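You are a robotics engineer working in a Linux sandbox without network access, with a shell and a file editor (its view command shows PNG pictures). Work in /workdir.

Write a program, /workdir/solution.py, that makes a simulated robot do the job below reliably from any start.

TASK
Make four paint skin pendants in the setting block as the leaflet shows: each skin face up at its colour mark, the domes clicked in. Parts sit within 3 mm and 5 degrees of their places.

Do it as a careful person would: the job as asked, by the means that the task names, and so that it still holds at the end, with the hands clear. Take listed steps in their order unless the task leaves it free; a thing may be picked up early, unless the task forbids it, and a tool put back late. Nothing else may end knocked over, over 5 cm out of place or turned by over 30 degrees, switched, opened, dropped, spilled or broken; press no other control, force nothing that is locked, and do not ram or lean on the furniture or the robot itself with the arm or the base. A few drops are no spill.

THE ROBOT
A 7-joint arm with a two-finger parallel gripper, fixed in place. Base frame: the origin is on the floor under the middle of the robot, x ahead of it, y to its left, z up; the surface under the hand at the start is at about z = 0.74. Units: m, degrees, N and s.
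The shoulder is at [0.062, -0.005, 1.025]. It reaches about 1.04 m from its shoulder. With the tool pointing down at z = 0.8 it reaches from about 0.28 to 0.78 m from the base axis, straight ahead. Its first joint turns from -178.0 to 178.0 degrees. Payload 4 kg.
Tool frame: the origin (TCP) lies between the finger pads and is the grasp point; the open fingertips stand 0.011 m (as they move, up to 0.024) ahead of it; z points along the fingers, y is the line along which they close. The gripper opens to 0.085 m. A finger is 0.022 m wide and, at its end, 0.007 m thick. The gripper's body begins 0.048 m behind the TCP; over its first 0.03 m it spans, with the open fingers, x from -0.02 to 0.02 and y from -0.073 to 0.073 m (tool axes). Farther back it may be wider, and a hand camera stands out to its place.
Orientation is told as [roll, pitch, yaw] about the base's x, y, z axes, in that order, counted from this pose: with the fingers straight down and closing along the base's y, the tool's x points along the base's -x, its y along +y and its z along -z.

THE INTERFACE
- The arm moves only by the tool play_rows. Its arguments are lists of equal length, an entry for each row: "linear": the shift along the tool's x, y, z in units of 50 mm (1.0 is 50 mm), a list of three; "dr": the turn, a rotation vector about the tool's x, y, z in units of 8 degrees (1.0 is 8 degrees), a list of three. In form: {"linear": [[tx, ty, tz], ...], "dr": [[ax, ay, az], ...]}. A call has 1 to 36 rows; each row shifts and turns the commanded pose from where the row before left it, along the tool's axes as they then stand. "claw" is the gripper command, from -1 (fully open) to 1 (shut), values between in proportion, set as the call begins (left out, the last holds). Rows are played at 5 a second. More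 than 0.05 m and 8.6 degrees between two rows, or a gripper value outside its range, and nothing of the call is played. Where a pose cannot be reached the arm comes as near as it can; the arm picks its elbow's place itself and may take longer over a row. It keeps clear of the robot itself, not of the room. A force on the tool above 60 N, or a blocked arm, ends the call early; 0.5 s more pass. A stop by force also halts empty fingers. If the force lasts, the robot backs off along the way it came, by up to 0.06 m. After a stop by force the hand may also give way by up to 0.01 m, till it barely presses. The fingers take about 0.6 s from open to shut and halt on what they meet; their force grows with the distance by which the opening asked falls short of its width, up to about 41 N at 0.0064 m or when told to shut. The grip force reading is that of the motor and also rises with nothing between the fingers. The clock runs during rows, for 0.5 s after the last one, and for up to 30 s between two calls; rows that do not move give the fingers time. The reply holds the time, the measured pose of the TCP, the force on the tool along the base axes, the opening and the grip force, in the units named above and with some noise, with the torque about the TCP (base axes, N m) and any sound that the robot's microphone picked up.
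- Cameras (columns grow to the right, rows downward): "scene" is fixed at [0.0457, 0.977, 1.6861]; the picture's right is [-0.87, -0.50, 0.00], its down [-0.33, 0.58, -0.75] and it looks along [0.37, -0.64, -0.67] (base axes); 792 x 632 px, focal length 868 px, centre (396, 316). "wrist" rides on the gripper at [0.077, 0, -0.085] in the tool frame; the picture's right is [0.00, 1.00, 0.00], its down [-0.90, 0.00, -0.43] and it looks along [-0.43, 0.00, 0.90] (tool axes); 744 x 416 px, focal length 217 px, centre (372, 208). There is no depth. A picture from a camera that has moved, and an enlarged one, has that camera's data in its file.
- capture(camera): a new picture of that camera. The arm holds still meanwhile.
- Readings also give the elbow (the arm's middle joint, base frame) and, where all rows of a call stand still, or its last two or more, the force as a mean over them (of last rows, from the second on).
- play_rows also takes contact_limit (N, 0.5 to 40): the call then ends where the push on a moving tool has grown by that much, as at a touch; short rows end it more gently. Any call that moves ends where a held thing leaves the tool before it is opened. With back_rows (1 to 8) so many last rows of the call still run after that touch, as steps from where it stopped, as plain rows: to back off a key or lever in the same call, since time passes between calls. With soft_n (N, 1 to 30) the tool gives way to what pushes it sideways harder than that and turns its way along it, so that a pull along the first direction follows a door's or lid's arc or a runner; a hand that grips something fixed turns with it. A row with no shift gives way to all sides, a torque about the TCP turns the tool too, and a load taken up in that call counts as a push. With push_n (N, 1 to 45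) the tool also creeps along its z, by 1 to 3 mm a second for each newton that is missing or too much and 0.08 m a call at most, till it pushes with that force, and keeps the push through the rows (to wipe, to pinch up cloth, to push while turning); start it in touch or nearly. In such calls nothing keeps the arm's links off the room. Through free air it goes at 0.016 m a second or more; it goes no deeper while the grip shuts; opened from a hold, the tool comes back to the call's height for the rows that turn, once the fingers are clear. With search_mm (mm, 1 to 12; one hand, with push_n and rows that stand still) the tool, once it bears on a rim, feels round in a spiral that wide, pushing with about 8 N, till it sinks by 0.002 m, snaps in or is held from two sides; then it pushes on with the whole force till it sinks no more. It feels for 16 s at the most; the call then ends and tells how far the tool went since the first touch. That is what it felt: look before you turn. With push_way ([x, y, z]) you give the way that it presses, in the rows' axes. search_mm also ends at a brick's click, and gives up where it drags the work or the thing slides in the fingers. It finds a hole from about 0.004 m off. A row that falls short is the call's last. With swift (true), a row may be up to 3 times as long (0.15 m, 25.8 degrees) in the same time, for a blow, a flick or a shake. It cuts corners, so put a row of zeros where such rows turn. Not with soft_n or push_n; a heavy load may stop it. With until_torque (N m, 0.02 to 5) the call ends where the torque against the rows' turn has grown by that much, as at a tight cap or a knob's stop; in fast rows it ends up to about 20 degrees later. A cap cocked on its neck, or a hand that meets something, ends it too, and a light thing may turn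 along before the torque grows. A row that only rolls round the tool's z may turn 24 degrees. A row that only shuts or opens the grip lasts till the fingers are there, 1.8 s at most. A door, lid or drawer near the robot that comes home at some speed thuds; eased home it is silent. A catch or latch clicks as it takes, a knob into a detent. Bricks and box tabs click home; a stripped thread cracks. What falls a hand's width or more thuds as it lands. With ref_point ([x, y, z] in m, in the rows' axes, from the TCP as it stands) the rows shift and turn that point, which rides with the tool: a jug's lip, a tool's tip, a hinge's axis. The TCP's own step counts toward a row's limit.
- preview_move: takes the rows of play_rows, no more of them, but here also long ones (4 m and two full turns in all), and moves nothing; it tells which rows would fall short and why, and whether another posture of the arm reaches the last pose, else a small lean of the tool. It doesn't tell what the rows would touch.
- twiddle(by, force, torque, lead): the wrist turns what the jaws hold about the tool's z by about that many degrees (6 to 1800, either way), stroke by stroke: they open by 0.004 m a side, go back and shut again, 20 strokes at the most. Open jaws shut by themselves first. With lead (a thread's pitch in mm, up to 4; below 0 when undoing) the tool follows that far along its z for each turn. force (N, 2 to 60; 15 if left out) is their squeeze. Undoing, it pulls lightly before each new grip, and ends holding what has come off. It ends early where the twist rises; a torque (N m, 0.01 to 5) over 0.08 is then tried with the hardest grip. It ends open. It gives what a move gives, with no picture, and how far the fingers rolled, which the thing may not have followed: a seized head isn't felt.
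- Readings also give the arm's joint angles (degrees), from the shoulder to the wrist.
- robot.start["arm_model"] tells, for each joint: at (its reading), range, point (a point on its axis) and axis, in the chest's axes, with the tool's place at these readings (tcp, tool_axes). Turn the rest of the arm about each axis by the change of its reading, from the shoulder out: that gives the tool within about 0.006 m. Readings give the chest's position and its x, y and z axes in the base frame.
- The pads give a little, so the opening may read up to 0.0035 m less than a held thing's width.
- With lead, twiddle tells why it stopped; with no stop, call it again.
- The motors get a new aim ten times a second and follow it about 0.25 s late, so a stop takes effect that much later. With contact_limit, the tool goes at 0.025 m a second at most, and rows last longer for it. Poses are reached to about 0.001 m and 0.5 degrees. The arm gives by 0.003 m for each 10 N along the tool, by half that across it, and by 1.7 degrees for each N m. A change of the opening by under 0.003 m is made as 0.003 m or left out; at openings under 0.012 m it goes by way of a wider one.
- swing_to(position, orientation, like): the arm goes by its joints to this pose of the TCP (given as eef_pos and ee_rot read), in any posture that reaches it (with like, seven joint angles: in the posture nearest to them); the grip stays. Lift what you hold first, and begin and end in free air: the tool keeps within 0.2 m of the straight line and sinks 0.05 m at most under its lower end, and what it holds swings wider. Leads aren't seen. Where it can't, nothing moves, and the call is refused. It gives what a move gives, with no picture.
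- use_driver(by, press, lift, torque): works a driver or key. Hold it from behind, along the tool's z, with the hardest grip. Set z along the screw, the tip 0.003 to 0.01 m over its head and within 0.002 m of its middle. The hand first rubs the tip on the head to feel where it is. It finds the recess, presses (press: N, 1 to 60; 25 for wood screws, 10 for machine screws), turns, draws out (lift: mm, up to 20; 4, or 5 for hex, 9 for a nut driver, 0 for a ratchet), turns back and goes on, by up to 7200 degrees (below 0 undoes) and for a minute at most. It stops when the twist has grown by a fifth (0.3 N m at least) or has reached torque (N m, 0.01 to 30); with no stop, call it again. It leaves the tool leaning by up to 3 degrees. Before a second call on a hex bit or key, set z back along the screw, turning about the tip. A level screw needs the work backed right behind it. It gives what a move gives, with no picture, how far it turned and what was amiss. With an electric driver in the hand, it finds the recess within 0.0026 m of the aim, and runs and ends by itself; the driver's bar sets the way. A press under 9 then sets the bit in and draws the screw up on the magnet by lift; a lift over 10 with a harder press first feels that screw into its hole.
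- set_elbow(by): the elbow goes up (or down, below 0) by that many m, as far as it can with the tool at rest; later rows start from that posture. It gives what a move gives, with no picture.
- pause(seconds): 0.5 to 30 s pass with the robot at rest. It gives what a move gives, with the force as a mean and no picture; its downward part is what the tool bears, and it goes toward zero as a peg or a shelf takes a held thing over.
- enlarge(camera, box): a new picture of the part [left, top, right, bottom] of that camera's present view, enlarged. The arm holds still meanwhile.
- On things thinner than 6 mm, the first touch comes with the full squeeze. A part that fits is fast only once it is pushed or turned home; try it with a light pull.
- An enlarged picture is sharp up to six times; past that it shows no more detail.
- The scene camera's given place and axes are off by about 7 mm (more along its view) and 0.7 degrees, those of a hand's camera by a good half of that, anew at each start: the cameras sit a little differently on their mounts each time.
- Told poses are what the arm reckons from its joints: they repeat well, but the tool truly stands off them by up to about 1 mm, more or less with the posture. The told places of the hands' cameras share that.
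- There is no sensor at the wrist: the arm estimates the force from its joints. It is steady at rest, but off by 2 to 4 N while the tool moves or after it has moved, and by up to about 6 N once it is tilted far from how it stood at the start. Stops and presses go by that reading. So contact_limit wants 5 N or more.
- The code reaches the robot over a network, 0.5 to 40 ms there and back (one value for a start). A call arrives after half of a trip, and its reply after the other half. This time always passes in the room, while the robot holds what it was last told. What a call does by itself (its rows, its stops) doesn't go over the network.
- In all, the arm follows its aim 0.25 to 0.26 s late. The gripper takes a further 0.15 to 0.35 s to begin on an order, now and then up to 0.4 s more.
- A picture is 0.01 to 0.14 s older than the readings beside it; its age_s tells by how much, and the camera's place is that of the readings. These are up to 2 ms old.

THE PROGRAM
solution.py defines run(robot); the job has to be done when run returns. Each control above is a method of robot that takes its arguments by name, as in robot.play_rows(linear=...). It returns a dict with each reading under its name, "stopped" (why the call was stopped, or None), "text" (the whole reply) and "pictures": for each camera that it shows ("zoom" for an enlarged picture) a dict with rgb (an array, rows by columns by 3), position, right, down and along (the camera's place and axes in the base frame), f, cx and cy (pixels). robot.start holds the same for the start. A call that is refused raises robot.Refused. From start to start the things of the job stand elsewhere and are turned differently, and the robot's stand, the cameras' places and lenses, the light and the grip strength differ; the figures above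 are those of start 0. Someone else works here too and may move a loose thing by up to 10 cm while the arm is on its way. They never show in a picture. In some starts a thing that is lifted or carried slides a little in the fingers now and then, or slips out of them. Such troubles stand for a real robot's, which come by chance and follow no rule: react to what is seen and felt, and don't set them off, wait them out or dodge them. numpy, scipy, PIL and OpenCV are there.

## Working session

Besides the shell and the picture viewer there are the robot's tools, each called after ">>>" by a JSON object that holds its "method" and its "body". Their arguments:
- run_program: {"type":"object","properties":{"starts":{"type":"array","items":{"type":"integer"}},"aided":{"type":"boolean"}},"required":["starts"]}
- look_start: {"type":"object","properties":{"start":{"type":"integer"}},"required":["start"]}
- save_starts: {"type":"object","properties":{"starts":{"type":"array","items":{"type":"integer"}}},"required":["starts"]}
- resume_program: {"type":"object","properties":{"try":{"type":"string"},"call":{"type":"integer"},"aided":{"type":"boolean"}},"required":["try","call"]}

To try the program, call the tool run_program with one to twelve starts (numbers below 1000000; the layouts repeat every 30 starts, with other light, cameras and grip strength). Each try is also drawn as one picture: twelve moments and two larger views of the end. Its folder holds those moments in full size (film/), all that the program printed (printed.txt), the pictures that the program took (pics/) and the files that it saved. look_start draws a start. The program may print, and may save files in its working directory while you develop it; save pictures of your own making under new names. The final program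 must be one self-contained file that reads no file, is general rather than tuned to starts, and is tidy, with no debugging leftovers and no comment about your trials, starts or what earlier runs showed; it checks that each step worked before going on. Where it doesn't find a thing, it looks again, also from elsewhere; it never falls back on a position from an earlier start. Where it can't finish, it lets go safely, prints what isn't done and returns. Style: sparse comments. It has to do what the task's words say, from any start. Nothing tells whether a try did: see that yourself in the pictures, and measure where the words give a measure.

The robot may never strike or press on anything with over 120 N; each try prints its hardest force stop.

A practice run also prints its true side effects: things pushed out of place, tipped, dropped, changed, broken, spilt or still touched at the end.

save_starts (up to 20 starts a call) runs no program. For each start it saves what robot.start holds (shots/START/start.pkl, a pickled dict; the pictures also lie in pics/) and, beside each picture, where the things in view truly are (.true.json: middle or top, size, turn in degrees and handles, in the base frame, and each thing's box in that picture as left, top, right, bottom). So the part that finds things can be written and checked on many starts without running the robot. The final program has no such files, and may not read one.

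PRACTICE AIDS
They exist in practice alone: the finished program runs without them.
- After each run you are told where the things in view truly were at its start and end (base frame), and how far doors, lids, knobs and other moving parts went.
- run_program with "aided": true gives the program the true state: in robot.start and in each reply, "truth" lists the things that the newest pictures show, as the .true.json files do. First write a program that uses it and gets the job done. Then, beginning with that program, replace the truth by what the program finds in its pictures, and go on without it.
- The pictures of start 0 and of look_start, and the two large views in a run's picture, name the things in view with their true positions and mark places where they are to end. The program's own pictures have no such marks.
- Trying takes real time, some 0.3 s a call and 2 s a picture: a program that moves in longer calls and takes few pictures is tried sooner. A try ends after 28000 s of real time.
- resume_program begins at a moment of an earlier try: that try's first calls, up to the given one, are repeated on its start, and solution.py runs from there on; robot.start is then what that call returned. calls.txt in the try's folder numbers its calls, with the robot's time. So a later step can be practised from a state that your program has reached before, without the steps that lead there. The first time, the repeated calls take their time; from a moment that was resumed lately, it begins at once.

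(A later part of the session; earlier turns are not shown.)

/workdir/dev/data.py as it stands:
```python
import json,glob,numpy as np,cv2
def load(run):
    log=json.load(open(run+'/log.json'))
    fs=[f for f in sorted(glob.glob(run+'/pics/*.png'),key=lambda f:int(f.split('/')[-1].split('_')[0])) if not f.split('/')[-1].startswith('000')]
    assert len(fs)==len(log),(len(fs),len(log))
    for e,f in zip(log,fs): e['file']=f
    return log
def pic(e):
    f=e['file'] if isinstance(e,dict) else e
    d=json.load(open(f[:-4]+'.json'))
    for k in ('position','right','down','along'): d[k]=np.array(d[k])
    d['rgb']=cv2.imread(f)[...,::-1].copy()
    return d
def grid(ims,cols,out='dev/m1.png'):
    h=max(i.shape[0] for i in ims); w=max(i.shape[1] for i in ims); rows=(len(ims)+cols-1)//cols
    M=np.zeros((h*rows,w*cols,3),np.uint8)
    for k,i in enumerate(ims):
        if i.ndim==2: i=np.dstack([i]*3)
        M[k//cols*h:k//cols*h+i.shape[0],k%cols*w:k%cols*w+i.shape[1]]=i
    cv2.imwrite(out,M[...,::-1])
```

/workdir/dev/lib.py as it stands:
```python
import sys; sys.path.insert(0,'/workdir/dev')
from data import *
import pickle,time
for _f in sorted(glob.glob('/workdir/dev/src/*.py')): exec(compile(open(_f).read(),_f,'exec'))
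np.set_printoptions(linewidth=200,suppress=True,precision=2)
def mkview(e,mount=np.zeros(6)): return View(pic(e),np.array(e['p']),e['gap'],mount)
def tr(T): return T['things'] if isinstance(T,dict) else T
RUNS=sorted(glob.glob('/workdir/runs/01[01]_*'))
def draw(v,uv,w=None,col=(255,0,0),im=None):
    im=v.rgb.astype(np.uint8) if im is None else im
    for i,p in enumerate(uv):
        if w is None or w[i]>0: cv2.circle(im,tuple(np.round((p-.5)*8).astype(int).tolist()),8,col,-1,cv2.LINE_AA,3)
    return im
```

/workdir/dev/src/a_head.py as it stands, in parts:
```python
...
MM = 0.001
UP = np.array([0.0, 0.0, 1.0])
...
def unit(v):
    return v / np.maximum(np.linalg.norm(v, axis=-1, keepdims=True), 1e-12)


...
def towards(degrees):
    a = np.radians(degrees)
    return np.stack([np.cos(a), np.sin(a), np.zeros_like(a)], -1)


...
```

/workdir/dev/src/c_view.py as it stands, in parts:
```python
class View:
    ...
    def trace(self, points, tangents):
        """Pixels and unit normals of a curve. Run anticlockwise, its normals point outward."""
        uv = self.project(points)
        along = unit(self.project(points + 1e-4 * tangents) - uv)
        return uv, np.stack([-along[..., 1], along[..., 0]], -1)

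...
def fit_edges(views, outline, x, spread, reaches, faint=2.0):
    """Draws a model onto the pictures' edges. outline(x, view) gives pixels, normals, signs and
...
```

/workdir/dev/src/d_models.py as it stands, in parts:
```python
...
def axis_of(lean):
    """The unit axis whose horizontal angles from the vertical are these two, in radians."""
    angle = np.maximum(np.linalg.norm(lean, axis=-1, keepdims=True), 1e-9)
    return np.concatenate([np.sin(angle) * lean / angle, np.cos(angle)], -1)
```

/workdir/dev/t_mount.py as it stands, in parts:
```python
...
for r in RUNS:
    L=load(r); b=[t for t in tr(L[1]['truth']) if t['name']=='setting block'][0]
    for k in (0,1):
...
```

View /workdir/start0/pics/000_scene.png

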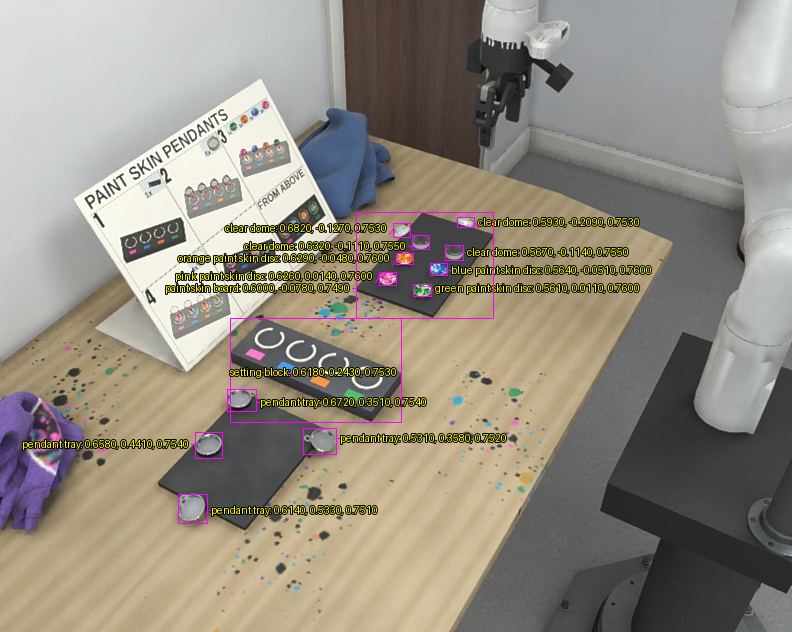

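```bash
cd /workdir; cat > dev/t0.py <<'E'
from lib import *
L=load(RUNS[0])
print([ (i,e['tag']) for i,e in enumerate(L)][:30])
parts=[e for e in L if e['tag']=='part']
print(parts[0]['thing'])
grid([cv2.resize(pic(e)['rgb'],None,fx=.6,fy=.6,interpolation=cv2.INTER_AREA) for e in parts[:6]+parts[12:18]+parts[24:27]],3)
E
cd dev; python t0.py 2>&1 | tail; ls
```

```text
[(0, 'over0'), (1, 'over1'), (2, 'fing85'), (3, 'fing85L'), (4, 'fing85R'), (5, 'fing40'), (6, 'blockw'), (7, 'block'), (8, 'blockw'), (9, 'block'), (10, 'blockw'), (11, 'block'), (12, 'blockw'), (13, 'block'), (14, 'blockw'), (15, 'block'), (16, 'blockw'), (17, 'block'), (18, 'survey'), (19, 'tile'), (20, 'tile'), (21, 'tile'), (22, 'tile'), (23, 'part'), (24, 'part'), (25, 'part'), (26, 'part'), (27, 'part'), (28, 'part'), (29, 'part')]
{'name': 'pendant tray', 'centre': [0.531, 0.358, 0.752], 'size': [0.036, 0.044, 0.01], 'yaw': -64.0, 'tilt': 21, 'foot_top_z': [0.738, 0.766]}
base.py
calib.py
calib2.py
collect.py
data.py
last.sh
lib.py
m1.png
m2.png
meas0.py
mont.py
mounts.pkl
mounts2.pkl
src
t0.py
t_mount.py
```

```bash
cd /workdir/dev; sed -i "s#out='dev/m1.png'#out='/workdir/dev/m1.png'#" data.py; python t0.py >/dev/null; python -c "
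import pickle; print(pickle.load(open('mounts2.pkl','rb')))"
```

```text
{'/workdir/runs/010_start0': array([ 0.00013107, -0.00213196,  0.00312216,  0.00343819,  0.00038107,
       -0.00061284]), '/workdir/runs/010_start19': array([-0.0012987 , -0.00190814, -0.00204211, -0.00047902,  0.00173211,
        0.00329595]), '/workdir/runs/010_start26': array([-0.00346684,  0.0017925 ,  0.00026355,  0.00362156, -0.00289621,
       -0.00575204]), '/workdir/runs/011_start38': array([-0.00347928,  0.00172834,  0.00138863, -0.00867329,  0.00102519,
        0.00476422]), '/workdir/runs/011_start42': array([-0.00112976,  0.00075088, -0.00631441,  0.00562917, -0.00529994,
        0.00447448]), '/workdir/runs/011_start50': array([ 0.0021551 ,  0.0048775 , -0.00062007, -0.00030328,  0.00016909,
       -0.00542789]), '/workdir/runs/011_start53': array([-0.00280021, -0.00435138,  0.00393702, -0.00319178, -0.00179648,
       -0.00615357]), '/workdir/runs/011_start54': array([-2.20531784e-03, -5.20971556e-04, -8.22717265e-05, -2.47969860e-03,
        3.25736617e-03, -1.51704155e-04]), '/workdir/runs/011_start57': array([-0.00179046,  0.00318711,  0.00909957, -0.00493063,  0.00170934,
        0.00242115])}
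```

View /workdir/dev/m1.png

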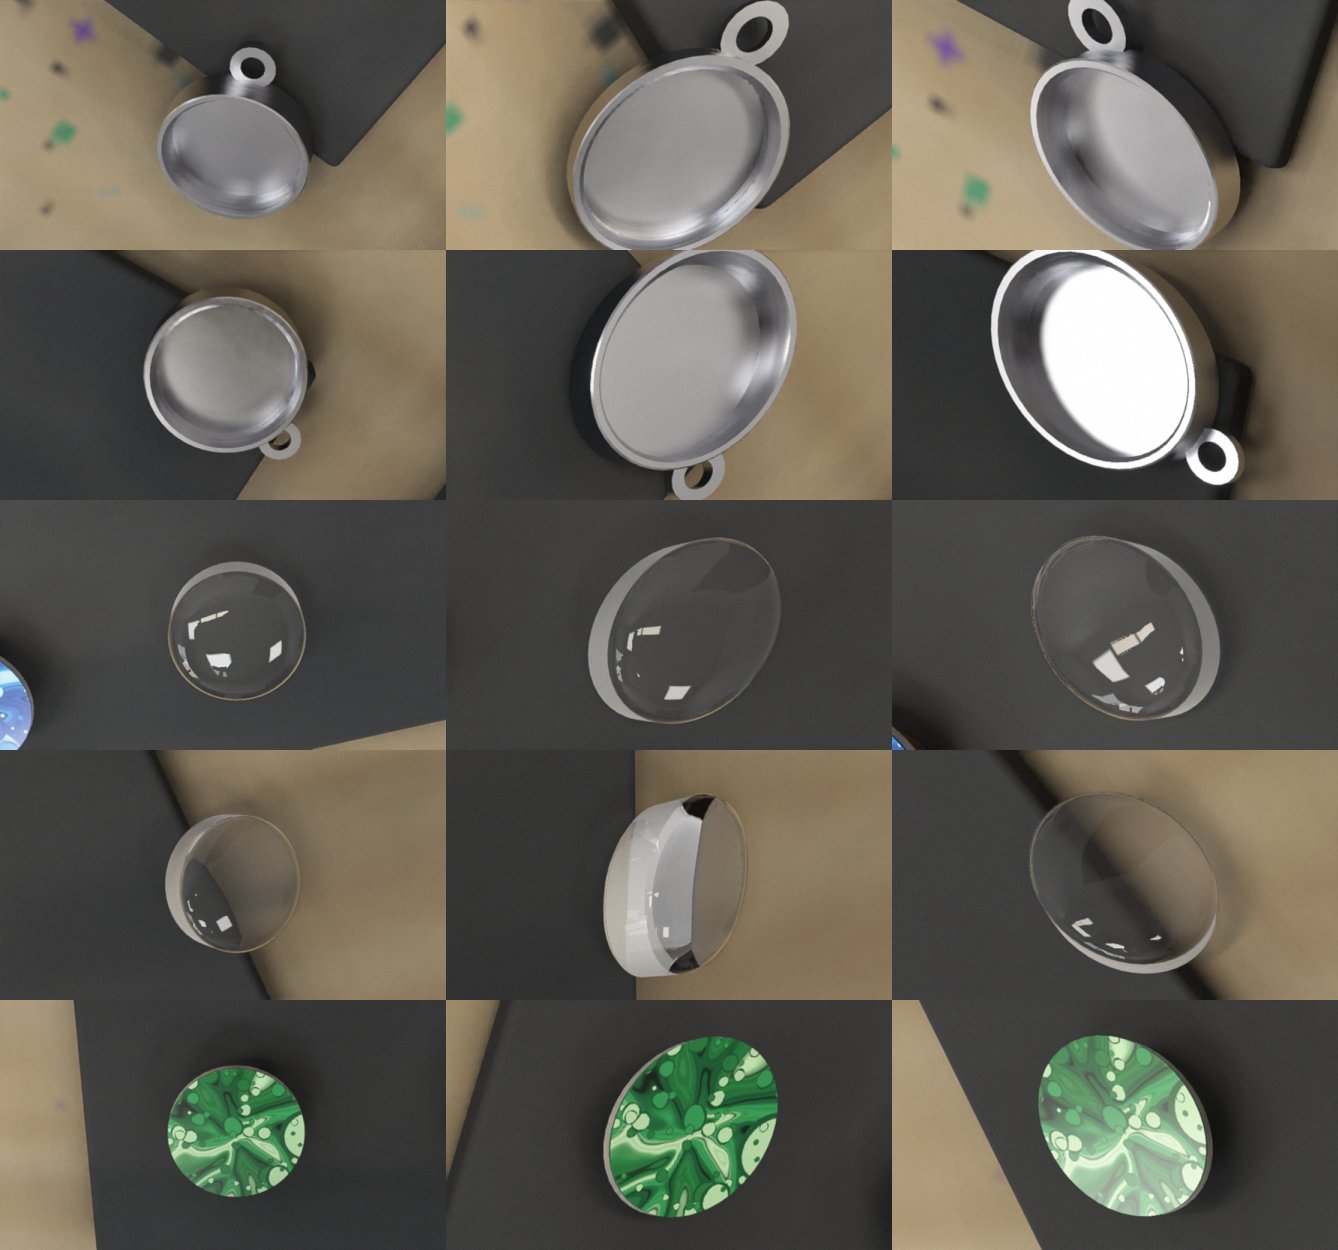

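```bash
cd /workdir/dev; cat > t1.py <<'E'
from lib import *
M=pickle.load(open('mounts2.pkl','rb'))
def groups(name):
    for run in RUNS:
        L=[e for e in load(run) if e['tag']=='part']
        for i in range(0,len(L),3):
            if name in L[i]['thing']['name']: yield run,L[i]['thing'],L[i:i+3]
def circ(view,c,axis,r,n=72):
    a=(np.arange(n)[:,None]+.5)*2*np.pi/n
    f=unit(np.cross(view.axes[:,0],axis)); rad=np.cos(a)*f+np.sin(a)*np.cross(axis,f)
    uv,nr=view.trace(c+r*rad,np.cross(axis,rad))
    return uv,nr,(rad*unit(view.eye-c-r*rad)).sum(1)
if __name__=='__main__':
  res=[];ims=[]
  for run,t,es in groups('tray'):
    if t.get('tilt',0)>1: continue
    V=[mkview(e,M[run]) for e in es]
    c=np.array(t['centre'])-0.004*towards(t['yaw']+90)
    def outline(x,v):
        ax=axis_of(x[3:5]); o=[]
        a=circ(v,x[:3],ax,x[5]); b=circ(v,x[:3],ax,x[6]); d=circ(v,x[:3]-x[7]*ax,ax,x[8])
        return np.vstack([a[0],b[0],d[0]]),np.vstack([a[1],b[1],d[1]]),np.zeros(216),np.r_[np.ones(144),d[2]>.15]
    x0=np.r_[c[:2],c[2]+.0047,0,0,.018,.0164,.0096,.018]
    x,s=fit_edges(V,outline,x0,[MM,MM,MM,.02,.02,1e-6,1e-6,1e-6,1e-6],(12,8,5))
    x,s=fit_edges(V,outline,x,[MM,MM,MM,.02,.02,MM,MM,MM,MM],(5,4,3,2,2))
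    print(run[-8:],t['centre'][2],(x[:2]-c[:2])*1e3,'%.2f'%(x[2]*1e3),np.degrees(x[3:5]),x[5:]*1e3,'%.2f'%s)
    if len(ims)<6:
        for v in V[:2]: o=outline(x,v); ims.append(draw(v,o[0],o[3]))
  grid(ims,2)
E
python t1.py
```

```text
0_start0 0.754 [-0.51 -0.79] 757.75 [-1.91 -0.69] [17.68 16.44  7.75 18.56] 0.62
0_start0 0.754 [ 0.13 -0.65] 757.90 [-2.76 -0.86] [17.89 16.59  8.48 18.42] 0.46
_start19 0.754 [-0.26 -0.14] 757.11 [-0.7  -1.27] [17.82 16.39  9.41 17.83] 0.51
_start19 0.754 [-0.46 -0.16] 758.09 [-3.9 -0.2] [17.83 16.41  9.18 17.56] 0.50
_start26 0.754 [-0.42  0.03] 756.79 [0.96 0.65] [17.61 16.52  9.04 17.75] 0.75
_start26 0.754 [-0.77  0.34] 757.79 [-1.19  1.11] [17.9  16.58  9.45 18.11] 0.49
_start38 0.754 [ 0.1  -0.31] 758.48 [ 0.68 -1.82] [17.91 16.48  9.8  18.13] 0.50
_start38 0.754 [-0.17 -0.22] 758.23 [-0.1 -1.9] [17.82 16.53  9.38 17.93] 0.41
_start42 0.754 [-0.07 -0.36] 757.32 [-1.69 -1.34] [17.88 16.57  8.96 18.43] 0.52
_start42 0.754 [ 0.24 -0.09] 757.52 [-2.65 -1.48] [17.86 16.49  9.63 18.01] 0.58
_start42 0.754 [ 0.28 -0.03] 757.43 [-3.32 -2.21] [17.94 16.5  11.34 17.2 ] 0.56
_start42 0.754 [0.18 0.22] 757.42 [-3.46 -1.27] [17.84 16.48  9.58 17.7 ] 0.48
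_start50 0.754 [ 0.67 -0.15] 757.35 [-1.22 -0.91] [17.83 16.43  9.25 17.99] 0.47
_start50 0.754 [ 0.68 -0.6 ] 757.23 [ 1.42 -0.63] [17.9  16.42  9.4  17.77] 0.48
_start53 0.754 [-0.18 -0.06] 757.38 [-0.71  0.52] [17.69 16.41  9.75 17.54] 0.59
_start53 0.754 [-0.02 -0.12] 757.44 [-1.3  -3.64] [17.84 16.49  9.47 17.64] 0.44
_start53 0.754 [-0.14 -0.38] 757.39 [-2.01 -1.07] [17.7  16.46  9.62 17.58] 0.50
_start53 0.754 [ 0.28 -0.93] 757.62 [-1.08 -2.03] [17.87 16.56  9.84 17.88] 0.48
_start54 0.754 [-0.7  -0.65] 758.54 [-1.87  0.24] [17.84 16.46 10.53 17.71] 0.49
_start54 0.754 [-0.78 -0.  ] 758.04 [-0.77 -1.2 ] [17.79 16.28  9.32 17.8 ] 0.51
_start54 0.754 [0.11 0.33] 758.47 [-2.62  2.3 ] [18.05 16.22 10.83 17.73] 0.50
_start57 0.754 [ 0.09 -0.08] 758.09 [2.7  1.32] [17.86 16.68  8.45 18.45] 0.48
_start57 0.754 [ 0.47 -0.76] 757.48 [-0.39 -0.31] [17.69 16.43 10.35 17.38] 0.66
_start57 0.745 [-0.35  0.08] 748.67 [-1.9  -1.92] [17.75 16.44 10.41 17.34] 0.60
_start57 0.754 [ 0.47 -0.75] 757.80 [-1.22 -1.58] [17.95 16.59 11.24 17.23] 0.53
```

View /workdir/dev/m1.png

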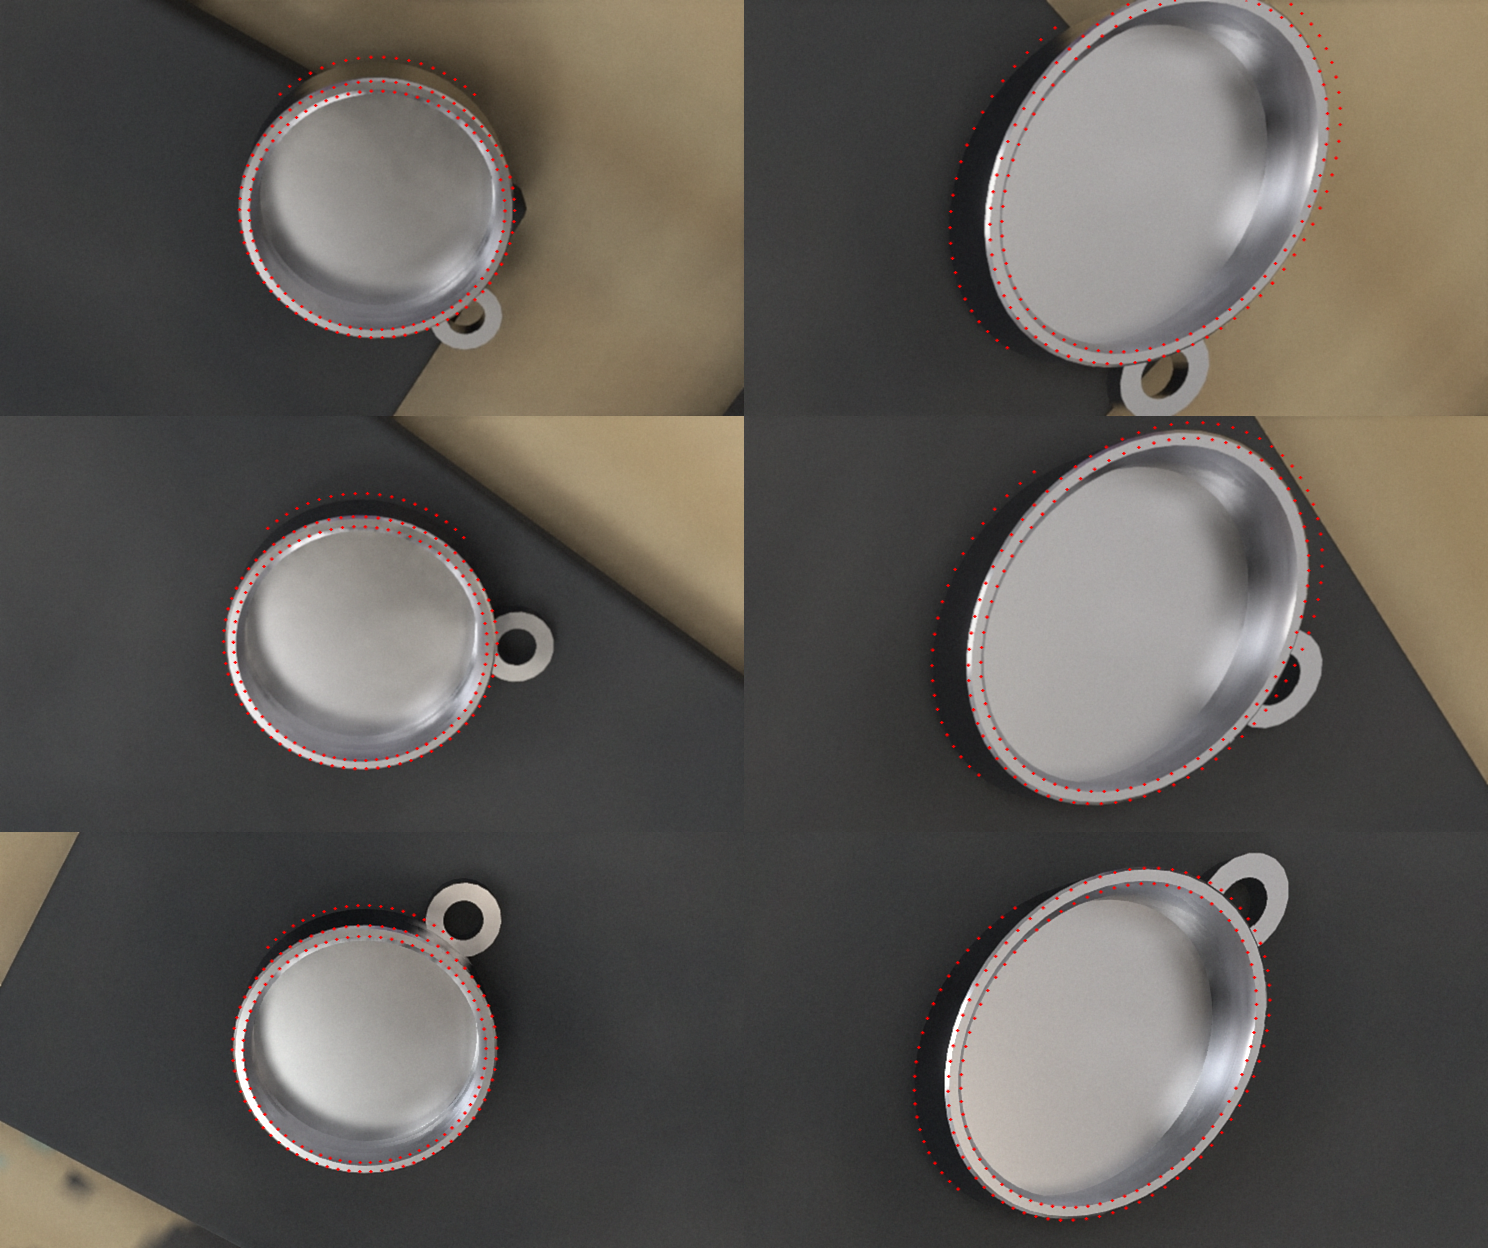

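```bash
cd /workdir/dev; cat > t2.py <<'E'
from t1 import *
res=[];ims=[]
for run,t,es in groups('tray'):
    if t.get('tilt',0)>1: continue
    V=[mkview(e,M[run]) for e in es]
    c=np.array(t['centre'])-0.004*towards(t['yaw']+90)
    def outline(x,v):
        k=V.index(v); p=x[:3]+v.axes[:,:2]@x[9+2*k:11+2*k]
        ax=axis_of(x[3:5]); o=[]
        a=circ(v,p,ax,x[5]); b=circ(v,p,ax,x[6]); d=circ(v,p-x[7]*ax,ax,x[8])
        return np.vstack([a[0],b[0],d[0]]),np.vstack([a[1],b[1],d[1]]),np.r_[np.ones(72),-np.ones(72),np.zeros(72)],np.r_[np.ones(144),d[2]>.15]
    x0=np.r_[c[:2],c[2]+.004,0,0,.0178,.0164,.0094,.0178,np.zeros(6)]
    x,s=fit_edges(V,outline,x0,[MM,MM,MM,.002,.002,1e-6,1e-6,1e-6,1e-6]+[.3*MM]*6,(14,12,8,5))
    x,s=fit_edges(V,outline,x,[MM,MM,MM,.02,.02,MM,MM,MM,MM]+[.1*MM]*6,(5,4,3,2,2))
    print(run[-8:],t['centre'][2],(x[:2]-c[:2])*1e3,'%.2f'%(x[2]*1e3),np.degrees(x[3:5]),x[5:9]*1e3,x[9:]*1e3,'%.2f'%s)
    res.append(x)
    if len(ims)<4:
        for v in V[:2]: o=outline(x,v); ims.append(draw(v,o[0],o[3]))
print(np.median(res,0)*1e3)
grid(ims,2)
E
python t2.py
```

```text
0_start0 0.754 [-0.71 -0.82] 756.39 [ 0.39 -0.31] [17.56 16.47  8.89 17.86] [ 0.08  0.21  0.4   0.04 -0.46 -0.14] 0.83
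0_start0 0.754 [-0.08 -0.84] 756.60 [0.2 0. ] [17.56 16.46  8.98 17.84] [ 0.04  0.21  0.35 -0.14 -0.38  0.  ] 0.80
_start19 0.754 [-0.5  -0.39] 756.70 [-0.24  0.73] [17.56 16.47  8.99 17.88] [-0.03  0.04  0.12 -0.62  0.13  0.58] 0.84
_start19 0.754 [-0.71 -0.25] 756.82 [0.02 0.68] [17.56 16.48  8.65 17.95] [ 0.06  0.06  0.38 -0.39 -0.3   0.42] 0.81
_start26 0.754 [-0.44  0.08] 756.26 [ 0.7  -0.08] [17.58 16.5   8.87 17.88] [ 0.13  0.21  0.13 -0.09 -0.26 -0.09] 0.90
_start26 0.754 [-0.93  0.47] 756.32 [ 0.68 -0.09] [17.58 16.49  8.92 17.88] [-0.09  0.42  0.31 -0.29 -0.22 -0.04] 0.87
_start38 0.754 [ 0.47 -0.81] 757.32 [-0.24 -0.42] [17.56 16.48  9.3  17.77] [ 0.43  0.14  0.25 -0.14 -0.56  0.08] 0.85
_start38 0.754 [-0.01 -0.59] 757.54 [-0.34 -0.06] [17.56 16.46  9.37 17.72] [ 0.14  0.05  0.13 -0.3  -0.16  0.28] 0.82
_start42 0.754 [-0.31 -0.59] 755.99 [ 0.47 -0.02] [17.57 16.5   9.17 17.82] [ 0.09  0.16  0.17 -0.14 -0.27 -0.01] 0.89
_start42 0.754 [ 0.03 -0.27] 756.20 [0.22 0.02] [17.54 16.49  9.09 17.81] [ 0.11  0.25  0.25 -0.38 -0.3   0.13] 0.89
_start42 0.754 [ 0.26 -0.16] 756.38 [ 0.52 -0.16] [17.56 16.49  9.01 17.83] [ 0.28  0.05 -0.02 -0.11 -0.23  0.  ] 0.84
_start42 0.754 [0.05 0.15] 756.49 [0.53 0.11] [17.54 16.48  8.63 17.94] [ 0.2  -0.18 -0.04 -0.19 -0.15  0.32] 0.83
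_start50 0.754 [ 0.31 -0.26] 756.43 [ 0.44 -0.43] [17.58 16.48  8.66 17.91] [ 0.05  0.13  0.15  0.4  -0.36 -0.54] 0.83
_start50 0.754 [ 0.87 -0.67] 756.52 [ 0.22 -0.29] [17.58 16.5   9.14 17.8 ] [-0.22  0.29  0.45  0.25 -0.28 -0.53] 0.83
_start53 0.754 [-0.33 -0.18] 756.56 [ 0.1  -0.16] [17.56 16.49  9.   17.84] [ 0.    0.17  0.35  0.19 -0.45 -0.3 ] 0.83
_start53 0.754 [-0.2  -0.37] 756.53 [ 0.16 -0.09] [17.57 16.52  8.75 17.95] [-0.21 -0.18  0.3   0.41 -0.17 -0.35] 0.87
_start53 0.754 [-0.42 -0.61] 756.73 [ 0.03 -0.08] [17.55 16.49  8.99 17.85] [-0.05 -0.24  0.19  0.47 -0.23 -0.15] 0.84
_start53 0.754 [ 0.07 -0.56] 756.46 [ 0.19 -0.46] [17.8  16.41  8.79 17.73] [ 0.3   0.41  0.47  0.83 -1.06 -1.1 ] 0.56
_start54 0.754 [-1.11 -0.8 ] 757.56 [ 0.14 -0.01] [17.58 16.46  8.98 17.85] [ 0.16  0.06  0.16 -0.11 -0.37  0.2 ] 0.78
_start54 0.754 [-0.66 -0.05] 757.61 [ 0.28 -0.02] [17.58 16.47  8.93 17.85] [ 0.49  0.09 -0.04 -0.16 -0.51  0.14] 0.83
_start54 0.754 [0.11 0.39] 757.51 [0.92 0.96] [17.74 16.6   8.78 17.84] [ 0.42 -0.14 -0.09 -0.23 -0.31  0.33] 0.76
_start57 0.754 [ 0.36 -0.03] 756.98 [-0.02 -0.1 ] [17.56 16.48  9.25 17.77] [ 0.23  0.32  0.09 -0.22 -0.35 -0.11] 0.87
_start57 0.754 [ 0.33 -0.8 ] 756.75 [ 0.16 -0.19] [17.56 16.49  9.01 17.85] [ 0.03  0.24  0.25  0.   -0.25 -0.21] 0.89
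_start57 0.745 [-0.46 -0.08] 747.26 [-0.13  0.16] [17.61 16.54  8.81 17.96] [-0.1   0.18  0.59 -0.36 -0.45  0.27] 0.91
_start57 0.754 [ 0.13 -0.99] 757.07 [ 0.22 -0.1 ] [17.55 16.47  9.06 17.83] [-0.22 -0.09  0.12  0.13  0.05 -0.04] 0.89
[605.69 400.36 756.56   3.48  -1.44  17.56  16.48   8.98  17.85   0.08   0.14   0.19  -0.14  -0.3   -0.01]
```

View /workdir/dev/m1.png

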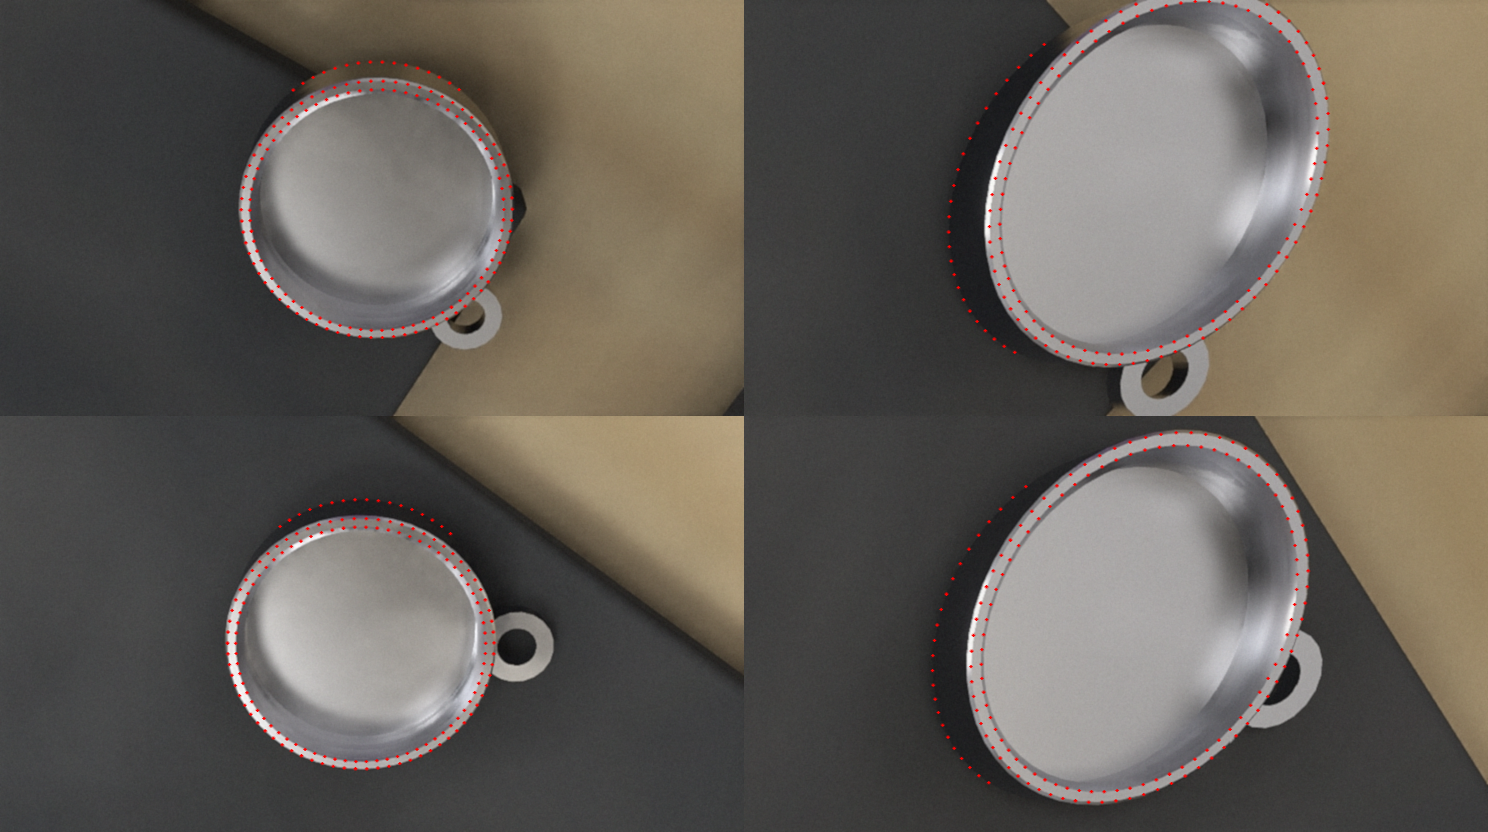

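```bash
cd /workdir/dev; cat t_mount.py; cat > t3.py <<'E'
from t1 import *
for run in RUNS:
    L=load(run)
    b=[t for t in tr(L[1]['truth']) if t['name']=='setting block'][0]
    out=[]
    for e in L:
        if e['tag']!='block': continue
        v=mkview(e,M[run])
        x,s=fit_edges([v],block_outline,np.r_[b['centre'][:2],.764,b['yaw']],[2*MM]*3+[1],(12,8,5,3,2))
        out.append(x[2]*1e3-764)
    zs=[]
    for r,t,es in groups('skin'):
        if r!=run: continue
        V=[mkview(e,M[run]) for e in es]
        def outline(x,v):
            k=V.index(v); p=x[:3]+v.axes[:,:2]@x[4+2*k:6+2*k]
            a=circ(v,p,UP,x[3])
            return a[0],a[1],np.zeros(72),1.*(a[2]<0)+.3
        x,s=fit_edges(V,outline,np.r_[t['centre'][:2],.760,.0145,np.zeros(6)],[MM,MM,2*MM,MM]+[.1*MM]*6,(14,12,8,5,3,2))
        zs+=[x[2]*1e3,x[3]*1e3,s]
    print(run[-8:],np.array(out),np.array(zs))
E
python t3.py
```

```text
from lib import *
old=pickle.load(open('mounts.pkl','rb')); M={}
for r in RUNS:
    L=load(r); b=[t for t in tr(L[1]['truth']) if t['name']=='setting block'][0]
    for k in (0,1):
        fv=[mkview(e) for e in L if e['tag'] in ('fing85','fing40')]
        bv=mkview([e for e in L if e['tag']=='block'][k]); t=time.time()
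        m,blk,sh=fit_mount(fv,bv,np.r_[b['centre'][:2],BLOCK_Z,b['yaw']])
        if k==0: M[r]=m
        print(r[-7:],m[:3]*1e3,np.degrees(m[3:]),'diff',(m-old[r])[:3]*1e3,np.degrees((m-old[r])[3:]),'blk',(blk[:3]-[*b['centre'][:2],BLOCK_Z])*1e3,'%.2f %.1fs'%(sh,time.time()-t))
pickle.dump(M,open('mounts2.pkl','wb'))
0_start0 [-0.02  0.05 -0.01  0.04 -0.33  0.66] [760.    14.63   0.98 759.77  14.67   0.99]
_start19 [0.03 0.1  0.15 0.34 0.01 0.49] [760.    14.66   0.83 759.28  14.7    0.87]
_start26 [ 0.48 -0.1  -0.06  0.12 -0.69  0.76] [759.79  14.66   0.95 759.85  14.66   0.98]
_start38 [0.93 0.76 0.71 0.8  0.74 0.55] [760.44  14.66   0.96 760.58  14.66   0.98]
_start42 [ 0.18  0.18 -0.01 -0.19 -0.5   0.19] [759.6   14.64   0.99 759.84  14.64   0.98]
_start50 [0.27 0.09 0.18 0.15 0.19 0.3 ] [759.73  14.68   0.98 759.69  14.68   0.96]
_start53 [ 0.13 -0.06  0.03 -0.2   0.16  0.1 ] [760.18  14.61   0.97 760.09  14.63   0.98]
_start54 [1.25 0.95 1.66 1.58 0.97 1.23] [760.66  14.66   0.97 760.41  14.69   0.99]
_start57 [0.21 0.51 0.43 0.31 0.36] [760.27  14.63   0.98 760.19  14.65   0.98]
```

```bash
cd /workdir; for r in 007 008 009; do echo == $r; cut -c1-200 runs/${r}_start1/printed.txt | head -30; done; cat shots/0/pics/*wrist.true.json | head -50 | tr -d '\n ' | cut -c1-900
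```

```text
== 007
move [0.45 0.   0.95] err mm [-0.2 -0.1  0.4] deg [ 0.3  0.1 -0. ] F [0.9, -0.8, -0.9] gap 0.0851 0.1 q [-26.5, 21.1, -35.1, 103.9, 13.8, 59.6, 76.2] t 2.9 None [] 0.5s
move [0.45 0.   0.95] err mm [-0.2  0.2  0.4] deg [0.  0.  0.4] F [-0.9, -1.7, -1.1] gap 0.0851 0.0 q [-11.4, 17.9, -14.5, 104.7, 5.2, 58.0, -4.6] t 5.8 None [] 0.5s
move [0.42 0.   0.85] err mm [ 0.9 -0.1 -0.4] deg [-0.3  0.4 -0.3] F [-0.6, -0.4, -1.2] gap 0.0851 0.1 q [-9.4, 24.5, -12.4, 118.8, 9.0, 37.1, -7.7] t 7.0 None [] 0.4s
0.085 0.0851 0.1 7.7 [0.4209, -0.0002, 0.8498]
snap finger0.085 None (416, 744, 3) 216.9 372.0 208.0 0.4s
snap finger0.085 [310, 225, 434, 294] (416, 744, 3) 1301.2 372.0 -101.0 0.3s
0.06 0.06 0.0 9.0 [0.4209, -0.0002, 0.8499]
snap finger0.06 None (416, 744, 3) 216.9 372.0 208.0 0.3s
snap finger0.06 [310, 225, 434, 294] (416, 744, 3) 1301.2 372.0 -101.0 0.2s
0.045 0.0453 0.0 10.2 [0.4209, -0.0002, 0.8499]
snap finger0.045 None (416, 744, 3) 216.9 372.0 208.0 0.3s
snap finger0.045 [310, 225, 434, 294] (416, 744, 3) 1301.2 372.0 -101.0 0.2s
0.036 0.0361 0.0 11.3 [0.4209, -0.0002, 0.8499]
snap finger0.036 None (416, 744, 3) 216.9 372.0 208.0 0.3s
snap finger0.036 [310, 225, 434, 294] (416, 744, 3) 1301.2 372.0 -101.0 0.2s
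0.03 0.0299 0.1 12.5 [0.4209, -0.0002, 0.8499]
snap finger0.03 None (416, 744, 3) 216.9 372.0 208.0 0.3s
snap finger0.03 [310, 225, 434, 294] (416, 744, 3) 1301.2 372.0 -101.0 0.2s
0.015 0.0152 0.0 13.8 [0.4209, -0.0002, 0.8499]
snap finger0.015 None (416, 744, 3) 216.9 372.0 208.0 0.3s
snap finger0.015 [310, 225, 434, 294] (416, 744, 3) 1301.2 372.0 -101.0 0.2s
0.0 0.0 20.5 14.9 [0.4209, -0.0002, 0.8499]
snap finger0 None (416, 744, 3) 216.9 372.0 208.0 0.2s
snap finger0 [310, 225, 434, 294] (416, 744, 3) 1301.2 372.0 -101.0 0.2s
--- fine moves
move [0.42 0.   0.8 ] err mm [-0.9 -0.2  0.1] deg [ 0.1 -0.1  0. ] F [0.6, -1.1, -1.3] gap 0.0361 0.2 q [-8.8, 31.2, -11.5, 121.4, 12.3, 28.6, -10.9] t 15.9 None [] 0.2s
pause [0.4193, -0.0007, 0.8] [-0.1, -0.2, -179.1] [1.7, -0.9, -1.3]
pause [0.4194, -0.0007, 0.8] [-0.1, -0.2, -179.1] [1.7, -0.9, -1.3]
pause [0.4194, -0.0007, 0.8] [-0.1, -0.2, -179.1] [1.7, -0.9, -1.3]
move [0.42 0.   0.8 ] err mm [0.8 0.3 0.4] deg [ 0.1 -0.2  0.1] F [2.7, -1.1, -0.3] gap 0.0361 0.0 q [-8.8, 31.3, -11.5, 121.1, 12.2, 28.8, -10.9] t 19.6 None [] 0.2s
== 008
move [0.45 0.1  0.95] err mm [-0.2 -0.3  0.3] deg [-0.1 -0.   0.2] F [0.4, -0.9, -0.5] gap 0.0851 0.1 t 2.9  []
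move [0.5 0.1 0.9] err mm [ 0.3 -0.1 -0.4] deg [ 0.  -0.2  0.4] F [-0.1, -1.7, -1.2] gap 0.0851 0.1 t 5.8  []
move [0.5 0.1 0.9] err mm [ 0.1 -0.3  0. ] deg [ 0.  -0.2  0.2] F [-0.1, -1.7, -1.0] gap 0.0851 0.0 t 6.5  ['mean force: [-0.14, -1.67, -1.02]']
move [0.5 0.1 0.9] err mm [ 0.2 -0.3  0.1] deg [ 0.  -0.2  0.2] F [-0.2, -1.6, -1.0] gap 0.0851 0.1 t 7.3  ['mean force: [-0.14, -1.66, -1.03]']
move [0.5 0.1 0.9] err mm [ 0.2 -0.3  0. ] deg [ 0.  -0.2  0.2] F [-0.1, -1.6, -1.0] gap 0.0851 0.1 t 8.0  ['mean force: [-0.15, -1.65, -1.02]']
move [0.5 0.1 0.9] err mm [ 0.2 -0.3  0. ] deg [ 0.  -0.2  0.2] F [-0.2, -1.7, -1.0] gap 0.0851 0.1 t 8.7  ['mean force: [-0.15, -1.65, -1.02]']
move [0.5 0.1 0.9] err mm [ 0.2 -0.3  0. ] deg [ 0.  -0.2  0.2] F [-0.2, -1.7, -1.0] gap 0.0851 0.0 t 9.4  ['mean force: [-0.17, -1.66, -1.02]']
move [0.5   0.1   0.897] err mm [ 0.6 -0.3  0.5] deg [ 0.  -0.2  0.2] F [0.1, -1.7, -0.2] gap 0.0851 0.1 t 10.1  []
move [0.5   0.1   0.894] err mm [-0.1 -0.1 -0.3] deg [ 0.  -0.2  0.2] F [0.2, -1.6, 0.4] gap 0.0851 0.0 t 10.8  []
move [0.5   0.1   0.891] err mm [ 0.5 -0.2 -0.1] deg [ 0.  -0.2  0.2] F [1.3, -0.8, 0.3] gap 0.0851 0.2 t 11.5  []
move [0.5   0.1   0.888] err mm [ 0.9  0.  -0.2] deg [ 0.  -0.2  0.2] F [-0.1, -1.2, -0.6] gap 0.0851 0.1 t 12.2  []
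move [0.5   0.1   0.885] err mm [ 0.2 -0.2 -0.4] deg [ 0.  -0.2  0.2] F [0.1, -1.9, -1.0] gap 0.0851 0.1 t 12.9  []
move [0.611 0.188 0.86 ] err mm [ 0.5  0.1 -0.2] deg [-0.1 -0.2  0.2] F [0.1, -1.8, -0.8] gap 0.0851 0.0 t 14.4  []
[0.54088118 0.42603231 0.754     ] 76.0
move [0.5409 0.426  0.81  ] err mm [1.2 0.1 0.5] deg [-0.   0.2  0.2] F [0.9, -1.6, 0.4] gap 0.0465 0.0 t 16.3  []
move [0.5409 0.426  0.776 ] err mm [ 0.6 -0.3  0.3] deg [0.1 0.1 0.1] F [0.0, -1.1, 0.1] gap 0.046 0.0 t 17.2  []
grip 0.032 0.0357 16.3 [0.1, -1.7, 0.8] ['mean force: [0.09, -1.64, 0.87]']
move [0.5409 0.426  0.82  ] err mm [ 0.8 -0.4  0.3] deg [0.1 0.1 0.1] F [0.0, -0.8, -2.0] gap 0.0357 15.8 t 20.1  []
move [0.63   0.2732 0.82  ] err mm [-1.5  2.9  0.3] deg [ 0.2  -0.01 -3.7 ] F [0.2, -2.0, -1.5] gap 0.0357 16.2 t 25.7  ['out of reach, approached as far as the arm can: row 22 (row 22: joint 7 at its
move [0.63   0.2732 0.796 ] err mm [-0.7  2.5  1.1] deg [ 0.2  -0.01 -3.7 ] F [0.4, -1.3, -1.5] gap 0.0357 15.8 t 26.4  []
move [0.63   0.2732 0.787 ] err mm [-1.2  2.3  7.6] deg [ 0.2  -0.01 -3.7 ] F [-1.0, -1.7, 0.3] gap 0.0357 15.7 t 28.1 stopped in row 5: the force on the tool changed by as much a []
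grip 0.044 0.0449 0.1 [-0.9, -1.7, 0.0] ['mean force: [-0.83, -1.66, 0.1]']
move [0.63   0.2732 0.83  ] err mm [-0.4  0.   0. ] deg [0. 0. 0.] F [0.2, -1.1, -1.8] gap 0.0449 0.0 t 29.9  []
[([0.638, 0.367, 0.751], -174.0, 22), ([0.555, 0.494, 0.754], -78.0, 0), ([0.626, 0.546, 0.752], 126.0, 25), ([0.636, 0.273, 0.769], -95.0, 0), ([0.557, 0.447, 0.744], -90.0, 0)]
move [0.587 0.007 0.81 ] err mm [-1.7  0.  -1. ] deg [-0.5 -0.1  0.4] F [1.0, -1.2, 0.0] gap 0.0396 0.0 t 31.9  []
move [0.587  0.007  0.7821] err mm [-1.5  0.2 -1.2] deg [-0.2  0.   0.4] F [-1.4, -2.2, -1.3] gap 0.0396 0.0 t 32.6  []
grip 0.027 0.0292 15.5 [-1.2, -2.0, -1.3] ['mean force: [-1.17, -1.99, -1.34]']
move [0.587 0.007 0.82 ] err mm [-1.2  0.5 -0.9] deg [-0.2 -0.1  0.4] F [-0.1, -1.2, -0.4] gap 0.0292 16.5 t 35.1  []
move [0.63   0.2732 0.82  ] err mm [-0.5  0.1 -0.9] deg [-0.1  0.   0.4] F [-0.2, -1.2, -0.3] gap 0.0292 15.7 t 37.1  []
move [0.63   0.2732 0.8006] err mm [-0.5  0.6 -0.8] deg [-0.3 -0.1  0.4] F [-0.1, -0.6, -1.3] gap 0.0292 16.2 t 37.8  []
== 009
move [0.6298 0.2738 0.7964] err mm [ 0.8  0.1 10.4] deg [-0.41 -0.49 -3.2 ] F [-1.0, -0.6, 15.9] gap 0.0 16.8 t 74.5  ['mean force: [-1.12, -0.63, 15.8]']
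move [0.6298 0.2738 0.7954] err mm [ 0.6  0.  10.5] deg [-0.41 -0.39 -3.2 ] F [-1.1, -1.2, 15.8] gap 0.0 16.8 t 75.6  ['mean force: [-1.43, -1.25, 16.16]', 'heard: snap']
move [0.6298 0.2738 0.7944] err mm [ 0.7  0.  11.5] deg [-0.41 -0.49 -3.2 ] F [-1.3, -1.2, 17.7] gap 0.0 17.1 t 76.7  ['mean force: [-1.34, -1.17, 17.7]']
move [0.6298 0.2738 0.7934] err mm [ 0.9  0.1 12.5] deg [-0.41 -0.49 -3.2 ] F [-1.6, -1.3, 19.1] gap 0.0 17.1 t 77.8  ['mean force: [-1.73, -1.33, 19.19]']
move [0.6298 0.2738 0.7924] err mm [ 1.1  0.2 13.5] deg [-0.41 -0.49 -3.2 ] F [-2.0, -1.5, 20.6] gap 0.0 17.0 t 78.9  ['mean force: [-2.21, -1.5, 20.68]']
move [0.6298 0.2738 0.7914] err mm [ 1.2  0.1 14.3] deg [-0.52 -0.69 -3.2 ] F [-1.0, -1.0, 21.5] gap 0.0 16.8 t 80.0  ['mean force: [-1.12, -0.98, 21.43]']
move [0.6298 0.2738 0.7904] err mm [ 1.3  0.1 15.3] deg [-0.52 -0.69 -3.2 ] F [-1.2, -1.0, 22.9] gap 0.0 17.4 t 81.2  ['mean force: [-1.31, -1.09, 23.01]']
move [0.6298 0.2738 0.7894] err mm [ 1.5  0.2 16.3] deg [-0.62 -0.68 -3.2 ] F [-1.6, -1.2, 24.4] gap 0.0 17.0 t 82.3  ['mean force: [-1.66, -1.2, 24.3]']
move [0.6298 0.2738 0.7884] err mm [ 1.7  0.3 17.3] deg [-0.62 -0.68 -3.2 ] F [-2.0, -1.3, 25.9] gap 0.0 16.4 t 83.4  ['mean force: [-2.1, -1.37, 25.76]']
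move [0.6298 0.2738 0.7874] err mm [ 2.1  0.3 18.5] deg [-0.62 -0.68 -3.2 ] F [-2.5, -1.5, 27.3] gap 0.0 17.2 t 84.5  ['mean force: [-2.43, -1.5, 27.05]']
move [0.6298 0.2738 0.7864] err mm [ 2.3  0.4 19.5] deg [-0.62 -0.78 -3.2 ] F [-2.0, -1.4, 27.2] gap 0.0 16.7 t 85.6  ['mean force: [-2.16, -1.41, 27.25]']
move [0.6298 0.2738 0.7854] err mm [ 2.3  0.4 20.4] deg [-0.62 -0.88 -3.2 ] F [-1.1, -1.0, 28.4] gap 0.0 17.1 t 86.7  ['mean force: [-1.12, -1.0, 28.37]']
move [0.6298 0.2738 0.83  ] err mm [-0.1 -0.5 -0.6] deg [-0.21 -0.19 -3.3 ] F [0.2, -1.1, -1.1] gap 0.0 20.6 t 87.8  []
grip 0.05 0.0508 0.0 [0.5, -1.2, -1.1] ['mean force: [0.48, -1.2, -1.17]']
[([0.487, -0.118, 0.755], 18.0, 0), ([0.485, -0.202, 0.755], 102.0, 0), ([0.633, 0.273, 0.776], -90.0, 0), ([0.622, -0.165, 0.755], -179.0, 0)]
{"time_s":0.0,"things":[{"name":"settingblock","centre":[0.618,0.243,0.753],"size":[0.25,0.09,0.027],"yaw":-179.0,"tilt":0,"foot_top_z":[0.74,0.767],"box":[502,156,599,277]},{"name":"pendanttray","centre":[0.531,0.358,0.752],"size":[0.036,0.044,0.01],"yaw":-64.0,"tilt":21,"foot_top_z":[0.738,0.766],"box":[611,167,637,191]},{"name":"pinkpaintskindisc","centre":[0.626,0.014,0.76],"size":[0.029,0.029,0.002],"yaw":-87.0,"tilt":0,"foot_top_z":[0.759,0.761],"box":[417,222,433,235]},{"name":"pendanttray","centre":[0.672,0.351,0.754],"size":[0.036,0.044,0.01],"yaw":156.0,"tilt":0,"foot_top_z":[0.749,0.758],"box":[577,239,601,255]},{"name":"bluepaintskindisc","centre":[0.564,-0.051,0.76],"size":[0.029,0.029,0.002],"yaw":-87.0,"tilt":0,"foot_top_z":[0.759,0.761],"box":[385,191,401,206]},{"name":"pendanttray","centre":[0.658,0.441,0.754],"size":[0.036,0.044,0.01],"yaw":-149.0,"tilt":0,"foot_top_z":
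```

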